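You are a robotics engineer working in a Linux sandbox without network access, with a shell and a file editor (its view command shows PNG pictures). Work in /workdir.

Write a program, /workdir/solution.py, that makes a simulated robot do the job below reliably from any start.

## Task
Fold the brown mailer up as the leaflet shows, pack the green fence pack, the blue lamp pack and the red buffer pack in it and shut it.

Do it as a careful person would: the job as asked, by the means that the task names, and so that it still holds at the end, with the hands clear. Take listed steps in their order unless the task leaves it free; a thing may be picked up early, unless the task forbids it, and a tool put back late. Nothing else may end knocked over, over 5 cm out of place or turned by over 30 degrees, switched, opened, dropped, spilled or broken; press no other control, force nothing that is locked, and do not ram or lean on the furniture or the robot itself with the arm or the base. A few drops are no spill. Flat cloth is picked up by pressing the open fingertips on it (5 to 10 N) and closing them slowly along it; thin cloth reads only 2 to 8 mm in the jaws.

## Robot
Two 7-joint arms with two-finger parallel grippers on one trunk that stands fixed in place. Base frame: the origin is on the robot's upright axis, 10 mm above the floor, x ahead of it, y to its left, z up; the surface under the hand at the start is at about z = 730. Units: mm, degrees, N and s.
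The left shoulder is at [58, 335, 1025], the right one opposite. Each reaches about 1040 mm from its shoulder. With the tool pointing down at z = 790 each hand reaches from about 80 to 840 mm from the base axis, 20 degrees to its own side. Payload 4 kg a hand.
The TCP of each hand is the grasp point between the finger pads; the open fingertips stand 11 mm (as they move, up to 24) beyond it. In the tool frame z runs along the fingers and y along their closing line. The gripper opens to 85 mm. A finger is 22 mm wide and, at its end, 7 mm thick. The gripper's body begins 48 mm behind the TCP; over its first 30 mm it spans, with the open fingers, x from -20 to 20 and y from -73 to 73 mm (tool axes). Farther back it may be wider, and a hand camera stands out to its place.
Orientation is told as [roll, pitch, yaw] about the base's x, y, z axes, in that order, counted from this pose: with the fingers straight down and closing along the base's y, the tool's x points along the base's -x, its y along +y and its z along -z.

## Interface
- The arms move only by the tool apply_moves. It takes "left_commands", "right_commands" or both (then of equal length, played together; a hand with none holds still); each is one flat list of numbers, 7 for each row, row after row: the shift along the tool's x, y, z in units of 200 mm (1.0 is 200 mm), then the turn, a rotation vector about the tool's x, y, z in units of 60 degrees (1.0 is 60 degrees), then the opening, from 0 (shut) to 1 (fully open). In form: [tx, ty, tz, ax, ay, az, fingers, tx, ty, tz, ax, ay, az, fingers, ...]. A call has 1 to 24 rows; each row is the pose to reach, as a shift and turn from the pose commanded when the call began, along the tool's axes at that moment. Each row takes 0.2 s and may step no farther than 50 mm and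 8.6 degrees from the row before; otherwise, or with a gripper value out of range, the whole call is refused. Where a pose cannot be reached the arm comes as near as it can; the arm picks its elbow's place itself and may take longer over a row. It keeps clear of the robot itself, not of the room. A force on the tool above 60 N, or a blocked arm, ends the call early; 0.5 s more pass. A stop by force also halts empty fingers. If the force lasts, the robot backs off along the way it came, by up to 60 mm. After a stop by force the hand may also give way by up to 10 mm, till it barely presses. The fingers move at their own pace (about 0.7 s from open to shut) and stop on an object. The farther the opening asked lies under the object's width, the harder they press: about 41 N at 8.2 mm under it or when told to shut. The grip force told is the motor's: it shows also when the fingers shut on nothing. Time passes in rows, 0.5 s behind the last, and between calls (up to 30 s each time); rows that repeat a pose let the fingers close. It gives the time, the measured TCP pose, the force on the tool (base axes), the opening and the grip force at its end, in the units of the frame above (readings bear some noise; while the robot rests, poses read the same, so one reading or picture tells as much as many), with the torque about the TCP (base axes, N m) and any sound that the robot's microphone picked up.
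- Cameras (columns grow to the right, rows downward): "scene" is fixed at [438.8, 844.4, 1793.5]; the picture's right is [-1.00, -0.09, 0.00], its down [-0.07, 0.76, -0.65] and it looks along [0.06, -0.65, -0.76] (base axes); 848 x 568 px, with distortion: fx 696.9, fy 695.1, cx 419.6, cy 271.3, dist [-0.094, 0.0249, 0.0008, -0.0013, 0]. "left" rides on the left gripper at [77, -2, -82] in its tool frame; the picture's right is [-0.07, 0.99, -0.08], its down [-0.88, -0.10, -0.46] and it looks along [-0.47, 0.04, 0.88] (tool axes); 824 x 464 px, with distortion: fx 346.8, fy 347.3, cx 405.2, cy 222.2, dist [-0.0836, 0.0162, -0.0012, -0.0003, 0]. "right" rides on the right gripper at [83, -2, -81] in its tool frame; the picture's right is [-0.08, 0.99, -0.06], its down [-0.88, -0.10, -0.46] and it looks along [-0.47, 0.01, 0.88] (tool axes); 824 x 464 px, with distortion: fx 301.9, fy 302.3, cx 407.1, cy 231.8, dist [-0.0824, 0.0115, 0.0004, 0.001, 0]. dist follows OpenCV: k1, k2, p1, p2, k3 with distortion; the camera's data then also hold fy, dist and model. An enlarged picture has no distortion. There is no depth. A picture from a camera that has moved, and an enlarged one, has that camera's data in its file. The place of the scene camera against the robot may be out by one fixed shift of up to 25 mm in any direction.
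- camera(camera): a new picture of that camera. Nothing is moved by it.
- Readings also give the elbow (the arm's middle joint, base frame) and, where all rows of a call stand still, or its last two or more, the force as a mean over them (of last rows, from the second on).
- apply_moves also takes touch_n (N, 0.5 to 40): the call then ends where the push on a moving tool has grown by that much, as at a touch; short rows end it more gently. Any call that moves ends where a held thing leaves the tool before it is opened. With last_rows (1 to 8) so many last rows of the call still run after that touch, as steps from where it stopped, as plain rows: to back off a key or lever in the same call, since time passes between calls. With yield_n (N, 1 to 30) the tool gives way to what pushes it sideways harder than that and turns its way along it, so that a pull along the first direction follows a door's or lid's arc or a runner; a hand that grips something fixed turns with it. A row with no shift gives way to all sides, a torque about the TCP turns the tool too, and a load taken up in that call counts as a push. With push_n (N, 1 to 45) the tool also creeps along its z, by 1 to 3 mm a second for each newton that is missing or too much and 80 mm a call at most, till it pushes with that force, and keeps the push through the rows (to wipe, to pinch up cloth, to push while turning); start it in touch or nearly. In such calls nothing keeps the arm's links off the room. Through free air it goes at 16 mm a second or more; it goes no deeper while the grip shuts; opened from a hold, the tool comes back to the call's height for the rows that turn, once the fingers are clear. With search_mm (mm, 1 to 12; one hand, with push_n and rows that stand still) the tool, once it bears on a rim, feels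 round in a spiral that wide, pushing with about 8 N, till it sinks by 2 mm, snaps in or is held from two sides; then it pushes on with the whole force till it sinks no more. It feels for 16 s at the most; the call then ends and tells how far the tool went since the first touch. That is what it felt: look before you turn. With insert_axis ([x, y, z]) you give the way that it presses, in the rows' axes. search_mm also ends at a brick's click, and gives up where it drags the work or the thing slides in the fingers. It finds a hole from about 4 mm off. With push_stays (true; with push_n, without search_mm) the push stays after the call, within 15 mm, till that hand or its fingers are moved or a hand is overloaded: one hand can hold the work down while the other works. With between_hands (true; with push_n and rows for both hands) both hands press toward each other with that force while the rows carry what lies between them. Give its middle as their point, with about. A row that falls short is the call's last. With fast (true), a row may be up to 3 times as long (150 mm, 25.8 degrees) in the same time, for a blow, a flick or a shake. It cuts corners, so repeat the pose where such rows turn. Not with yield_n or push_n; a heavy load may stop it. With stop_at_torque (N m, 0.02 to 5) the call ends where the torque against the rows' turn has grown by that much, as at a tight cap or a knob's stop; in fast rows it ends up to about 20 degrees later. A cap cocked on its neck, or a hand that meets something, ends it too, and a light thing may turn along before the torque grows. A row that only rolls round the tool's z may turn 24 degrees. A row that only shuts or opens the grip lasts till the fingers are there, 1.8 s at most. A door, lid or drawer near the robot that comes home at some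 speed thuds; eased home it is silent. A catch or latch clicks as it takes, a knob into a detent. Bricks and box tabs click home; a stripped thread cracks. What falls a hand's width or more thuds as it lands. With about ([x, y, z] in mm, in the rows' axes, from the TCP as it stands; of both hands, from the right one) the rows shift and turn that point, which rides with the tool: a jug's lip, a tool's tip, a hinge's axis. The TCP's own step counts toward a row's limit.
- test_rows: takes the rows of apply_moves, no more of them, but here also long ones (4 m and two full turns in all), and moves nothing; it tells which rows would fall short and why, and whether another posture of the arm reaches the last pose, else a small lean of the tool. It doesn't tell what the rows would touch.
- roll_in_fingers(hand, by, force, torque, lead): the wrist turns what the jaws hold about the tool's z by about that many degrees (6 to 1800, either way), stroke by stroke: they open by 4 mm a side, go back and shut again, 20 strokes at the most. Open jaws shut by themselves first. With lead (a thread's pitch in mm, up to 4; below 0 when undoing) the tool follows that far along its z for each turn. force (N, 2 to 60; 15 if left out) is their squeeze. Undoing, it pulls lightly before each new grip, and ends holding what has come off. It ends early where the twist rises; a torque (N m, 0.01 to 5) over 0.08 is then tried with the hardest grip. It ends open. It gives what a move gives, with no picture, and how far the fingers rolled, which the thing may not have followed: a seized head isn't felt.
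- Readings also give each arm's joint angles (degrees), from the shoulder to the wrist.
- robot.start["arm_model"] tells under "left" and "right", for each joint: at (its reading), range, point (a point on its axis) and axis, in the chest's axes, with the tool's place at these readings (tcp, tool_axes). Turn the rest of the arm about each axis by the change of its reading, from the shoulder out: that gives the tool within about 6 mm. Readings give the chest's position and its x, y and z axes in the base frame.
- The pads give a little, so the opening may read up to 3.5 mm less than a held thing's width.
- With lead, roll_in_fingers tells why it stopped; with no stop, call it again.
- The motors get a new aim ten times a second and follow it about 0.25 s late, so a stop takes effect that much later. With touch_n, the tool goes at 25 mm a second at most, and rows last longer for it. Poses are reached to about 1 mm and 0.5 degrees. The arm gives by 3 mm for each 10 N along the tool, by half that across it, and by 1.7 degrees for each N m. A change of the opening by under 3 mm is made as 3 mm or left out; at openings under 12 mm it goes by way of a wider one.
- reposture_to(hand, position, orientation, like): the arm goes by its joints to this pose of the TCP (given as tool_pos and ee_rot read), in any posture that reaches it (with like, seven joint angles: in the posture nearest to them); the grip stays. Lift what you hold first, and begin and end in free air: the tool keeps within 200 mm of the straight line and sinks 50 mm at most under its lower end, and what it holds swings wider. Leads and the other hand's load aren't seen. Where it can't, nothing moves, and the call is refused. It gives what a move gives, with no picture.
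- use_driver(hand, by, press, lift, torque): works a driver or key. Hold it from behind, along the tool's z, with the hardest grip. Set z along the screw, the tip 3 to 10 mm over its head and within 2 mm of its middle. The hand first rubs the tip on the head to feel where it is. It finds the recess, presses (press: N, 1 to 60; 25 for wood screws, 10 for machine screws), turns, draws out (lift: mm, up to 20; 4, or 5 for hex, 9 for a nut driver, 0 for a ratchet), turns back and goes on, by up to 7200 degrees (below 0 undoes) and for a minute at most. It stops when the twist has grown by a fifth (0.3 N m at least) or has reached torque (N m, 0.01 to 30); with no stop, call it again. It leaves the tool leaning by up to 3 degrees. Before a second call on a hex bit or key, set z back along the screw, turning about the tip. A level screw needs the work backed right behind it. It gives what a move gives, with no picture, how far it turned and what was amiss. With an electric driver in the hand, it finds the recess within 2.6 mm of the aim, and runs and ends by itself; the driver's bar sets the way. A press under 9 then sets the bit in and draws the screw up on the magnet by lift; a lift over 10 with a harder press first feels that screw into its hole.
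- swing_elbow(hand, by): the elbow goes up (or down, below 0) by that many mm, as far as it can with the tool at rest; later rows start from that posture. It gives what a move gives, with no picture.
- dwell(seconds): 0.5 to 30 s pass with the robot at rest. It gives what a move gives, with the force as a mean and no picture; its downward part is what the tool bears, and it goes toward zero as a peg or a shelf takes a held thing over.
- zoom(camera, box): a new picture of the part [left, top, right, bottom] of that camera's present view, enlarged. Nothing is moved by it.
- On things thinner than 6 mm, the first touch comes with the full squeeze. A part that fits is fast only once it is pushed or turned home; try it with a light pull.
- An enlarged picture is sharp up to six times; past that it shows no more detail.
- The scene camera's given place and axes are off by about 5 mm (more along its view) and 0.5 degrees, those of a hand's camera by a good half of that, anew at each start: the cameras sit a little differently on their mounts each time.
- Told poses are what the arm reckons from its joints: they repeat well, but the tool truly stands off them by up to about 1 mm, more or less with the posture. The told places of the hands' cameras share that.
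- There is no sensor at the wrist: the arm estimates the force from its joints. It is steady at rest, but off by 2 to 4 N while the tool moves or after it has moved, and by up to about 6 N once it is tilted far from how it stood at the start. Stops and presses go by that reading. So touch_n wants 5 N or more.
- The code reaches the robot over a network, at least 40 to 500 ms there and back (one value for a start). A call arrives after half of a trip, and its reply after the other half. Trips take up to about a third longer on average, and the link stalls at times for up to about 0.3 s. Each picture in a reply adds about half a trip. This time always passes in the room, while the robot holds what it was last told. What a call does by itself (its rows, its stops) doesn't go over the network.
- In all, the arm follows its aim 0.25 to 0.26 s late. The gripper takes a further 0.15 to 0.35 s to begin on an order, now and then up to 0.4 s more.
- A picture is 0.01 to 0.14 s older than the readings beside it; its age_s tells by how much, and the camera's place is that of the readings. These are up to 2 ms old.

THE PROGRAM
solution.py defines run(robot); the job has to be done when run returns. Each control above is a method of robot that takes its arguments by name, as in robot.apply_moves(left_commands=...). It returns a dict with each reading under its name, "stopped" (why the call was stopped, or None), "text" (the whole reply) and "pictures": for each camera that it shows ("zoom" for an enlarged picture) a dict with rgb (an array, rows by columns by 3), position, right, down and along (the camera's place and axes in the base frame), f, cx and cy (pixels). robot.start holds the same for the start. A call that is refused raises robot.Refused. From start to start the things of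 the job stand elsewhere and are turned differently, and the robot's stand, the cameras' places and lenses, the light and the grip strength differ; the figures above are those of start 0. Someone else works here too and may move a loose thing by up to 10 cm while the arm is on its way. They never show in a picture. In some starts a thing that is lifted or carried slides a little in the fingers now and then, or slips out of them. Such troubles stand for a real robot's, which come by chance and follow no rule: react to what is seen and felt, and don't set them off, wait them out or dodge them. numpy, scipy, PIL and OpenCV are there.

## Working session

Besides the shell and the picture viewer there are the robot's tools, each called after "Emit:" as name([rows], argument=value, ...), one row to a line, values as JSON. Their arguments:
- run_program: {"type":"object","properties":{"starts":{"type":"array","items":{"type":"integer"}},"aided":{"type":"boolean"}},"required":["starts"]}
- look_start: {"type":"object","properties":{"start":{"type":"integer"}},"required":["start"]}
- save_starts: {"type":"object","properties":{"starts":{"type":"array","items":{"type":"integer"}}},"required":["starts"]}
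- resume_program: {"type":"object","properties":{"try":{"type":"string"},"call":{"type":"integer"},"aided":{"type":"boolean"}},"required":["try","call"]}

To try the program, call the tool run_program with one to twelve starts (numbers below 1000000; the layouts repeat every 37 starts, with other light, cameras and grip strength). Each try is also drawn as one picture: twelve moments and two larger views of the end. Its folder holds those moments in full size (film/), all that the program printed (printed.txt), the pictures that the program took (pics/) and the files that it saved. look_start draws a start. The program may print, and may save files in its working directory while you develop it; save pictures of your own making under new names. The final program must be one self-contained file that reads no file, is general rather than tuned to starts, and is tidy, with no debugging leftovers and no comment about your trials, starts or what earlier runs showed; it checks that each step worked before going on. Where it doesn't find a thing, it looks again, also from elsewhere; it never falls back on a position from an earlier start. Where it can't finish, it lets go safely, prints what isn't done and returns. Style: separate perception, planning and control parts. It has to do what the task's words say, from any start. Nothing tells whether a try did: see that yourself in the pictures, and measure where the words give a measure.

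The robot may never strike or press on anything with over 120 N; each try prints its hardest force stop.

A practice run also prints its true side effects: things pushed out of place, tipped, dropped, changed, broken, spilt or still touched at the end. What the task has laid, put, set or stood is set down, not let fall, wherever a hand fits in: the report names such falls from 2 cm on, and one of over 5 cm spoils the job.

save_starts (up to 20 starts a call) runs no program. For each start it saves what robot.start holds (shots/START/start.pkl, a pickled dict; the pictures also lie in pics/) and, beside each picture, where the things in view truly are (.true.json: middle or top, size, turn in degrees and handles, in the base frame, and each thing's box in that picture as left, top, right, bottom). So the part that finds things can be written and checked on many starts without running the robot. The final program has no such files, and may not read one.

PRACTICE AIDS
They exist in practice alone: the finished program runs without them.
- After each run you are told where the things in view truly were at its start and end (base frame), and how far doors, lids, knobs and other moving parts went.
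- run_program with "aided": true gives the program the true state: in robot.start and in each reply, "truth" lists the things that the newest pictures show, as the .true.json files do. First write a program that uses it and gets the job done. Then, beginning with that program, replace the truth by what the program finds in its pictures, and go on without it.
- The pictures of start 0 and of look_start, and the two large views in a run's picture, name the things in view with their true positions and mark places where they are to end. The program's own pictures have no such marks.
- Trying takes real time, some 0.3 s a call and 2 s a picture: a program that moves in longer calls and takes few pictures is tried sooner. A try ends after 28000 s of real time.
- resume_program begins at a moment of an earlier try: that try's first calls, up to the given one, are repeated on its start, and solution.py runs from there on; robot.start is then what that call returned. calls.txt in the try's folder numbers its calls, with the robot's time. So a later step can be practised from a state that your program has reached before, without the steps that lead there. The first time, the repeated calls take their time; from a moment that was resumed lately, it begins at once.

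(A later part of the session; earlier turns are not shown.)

```bash
cd /workdir && for d in runs/095_start* runs/096_start*; do echo "== $d"; cat $d/printed.txt | cut -c1-200 | tail -8; done; ls runs/096_start1114; sed -n 325,372p runs/096_start1114/calls.txt | cut -c1-170; python3 -m py_compile solution.py && echo ok; grep -nE "open\(|truth|pickle|imwrite|\.save\(" solution.py
```

```text
== runs/095_start1125
put the blue pack in
  interrupted: the left hand does not hold what it should
put the red pack in
fold the tuck flap
fold the left wing
fold the right wing
shut the lid
The mailer is folded, packed and shut.
== runs/095_start1127
put the green pack in
put the blue pack in
put the red pack in
fold the tuck flap
fold the left wing
fold the right wing
shut the lid
The mailer is folded, packed and shut.
== runs/095_start1129
put the blue pack in
  interrupted: the left hand does not hold what it should
put the red pack in
fold the tuck flap
fold the left wing
fold the right wing
shut the lid
The mailer is folded, packed and shut.
== runs/095_start1138
  interrupted: something is in the way
put the blue pack in
put the red pack in
fold the tuck flap
fold the left wing
fold the right wing
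shut the lid
The mailer is folded, packed and shut.
== runs/095_start1140
put the green pack in
put the blue pack in
put the red pack in
fold the tuck flap
fold the left wing
fold the right wing
shut the lid
The mailer is folded, packed and shut.
== runs/095_start1143
put the green pack in
put the blue pack in
put the red pack in
fold the tuck flap
fold the left wing
fold the right wing
shut the lid
The mailer is folded, packed and shut.
== runs/096_start1111
put the green pack in
put the blue pack in
put the red pack in
fold the tuck flap
fold the left wing
fold the right wing
shut the lid
The mailer is folded, packed and shut.
== runs/096_start1113
put the green pack in
put the blue pack in
put the red pack in
fold the tuck flap
fold the left wing
fold the right wing
shut the lid
The mailer is folded, packed and shut.
== runs/096_start1114
put the blue pack in
put the red pack in
  interrupted: the right hand does not hold what it should
fold the tuck flap
fold the left wing
fold the right wing
shut the lid
The mailer is folded, packed and shut.
== runs/096_start1115
put the green pack in
put the blue pack in
put the red pack in
fold the tuck flap
fold the left wing
fold the right wing
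shut the lid
The mailer is folded, packed and shut.
== runs/096_start1121
put the green pack in
put the blue pack in
put the red pack in
fold the tuck flap
fold the left wing
fold the right wing
shut the lid
The mailer is folded, packed and shut.
== runs/096_start1124
put the green pack in
put the blue pack in
put the red pack in
fold the tuck flap
fold the left wing
fold the right wing
shut the lid
The mailer is folded, packed and shut.
calls.txt
film
film.png
pics
printed.txt
solution.py
325 635.5 s apply_moves
326 635.6 s camera
327 635.7 s camera
328 638.1 s apply_moves
329 638.1 s camera
330 640.6 s apply_moves
331 642.2 s apply_moves
332 643.2 s apply_moves
333 644.5 s apply_moves
334 645.3 s apply_moves
335 646.5 s apply_moves
336 651.4 s apply_moves
337 653.6 s apply_moves
338 656.9 s apply_moves
339 658.2 s apply_moves
340 659.5 s apply_moves
341 663.5 s apply_moves
342 665.3 s apply_moves
343 665.4 s camera
344 667.8 s apply_moves
345 667.9 s camera
346 668.0 s camera
347 669.4 s reposture_to
348 673.9 s reposture_to
349 678.5 s apply_moves
350 679.9 s apply_moves
351 681.3 s apply_moves
352 682.5 s apply_moves
353 687.9 s apply_moves
354 689.4 s apply_moves
355 691.0 s apply_moves
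356 695.1 s apply_moves
357 700.7 s dwell
358 702.9 s apply_moves
359 703.7 s apply_moves
360 705.0 s apply_moves
361 707.2 s apply_moves
362 709.0 s apply_moves
363 710.1 s apply_moves
364 711.5 s apply_moves
365 712.9 s apply_moves
366 714.5 s apply_moves
367 718.0 s apply_moves
368 718.1 s camera
369 718.3 s camera
370 720.0 s reposture_to
371 725.5 s apply_moves
372 726.8 s apply_moves
ok
```

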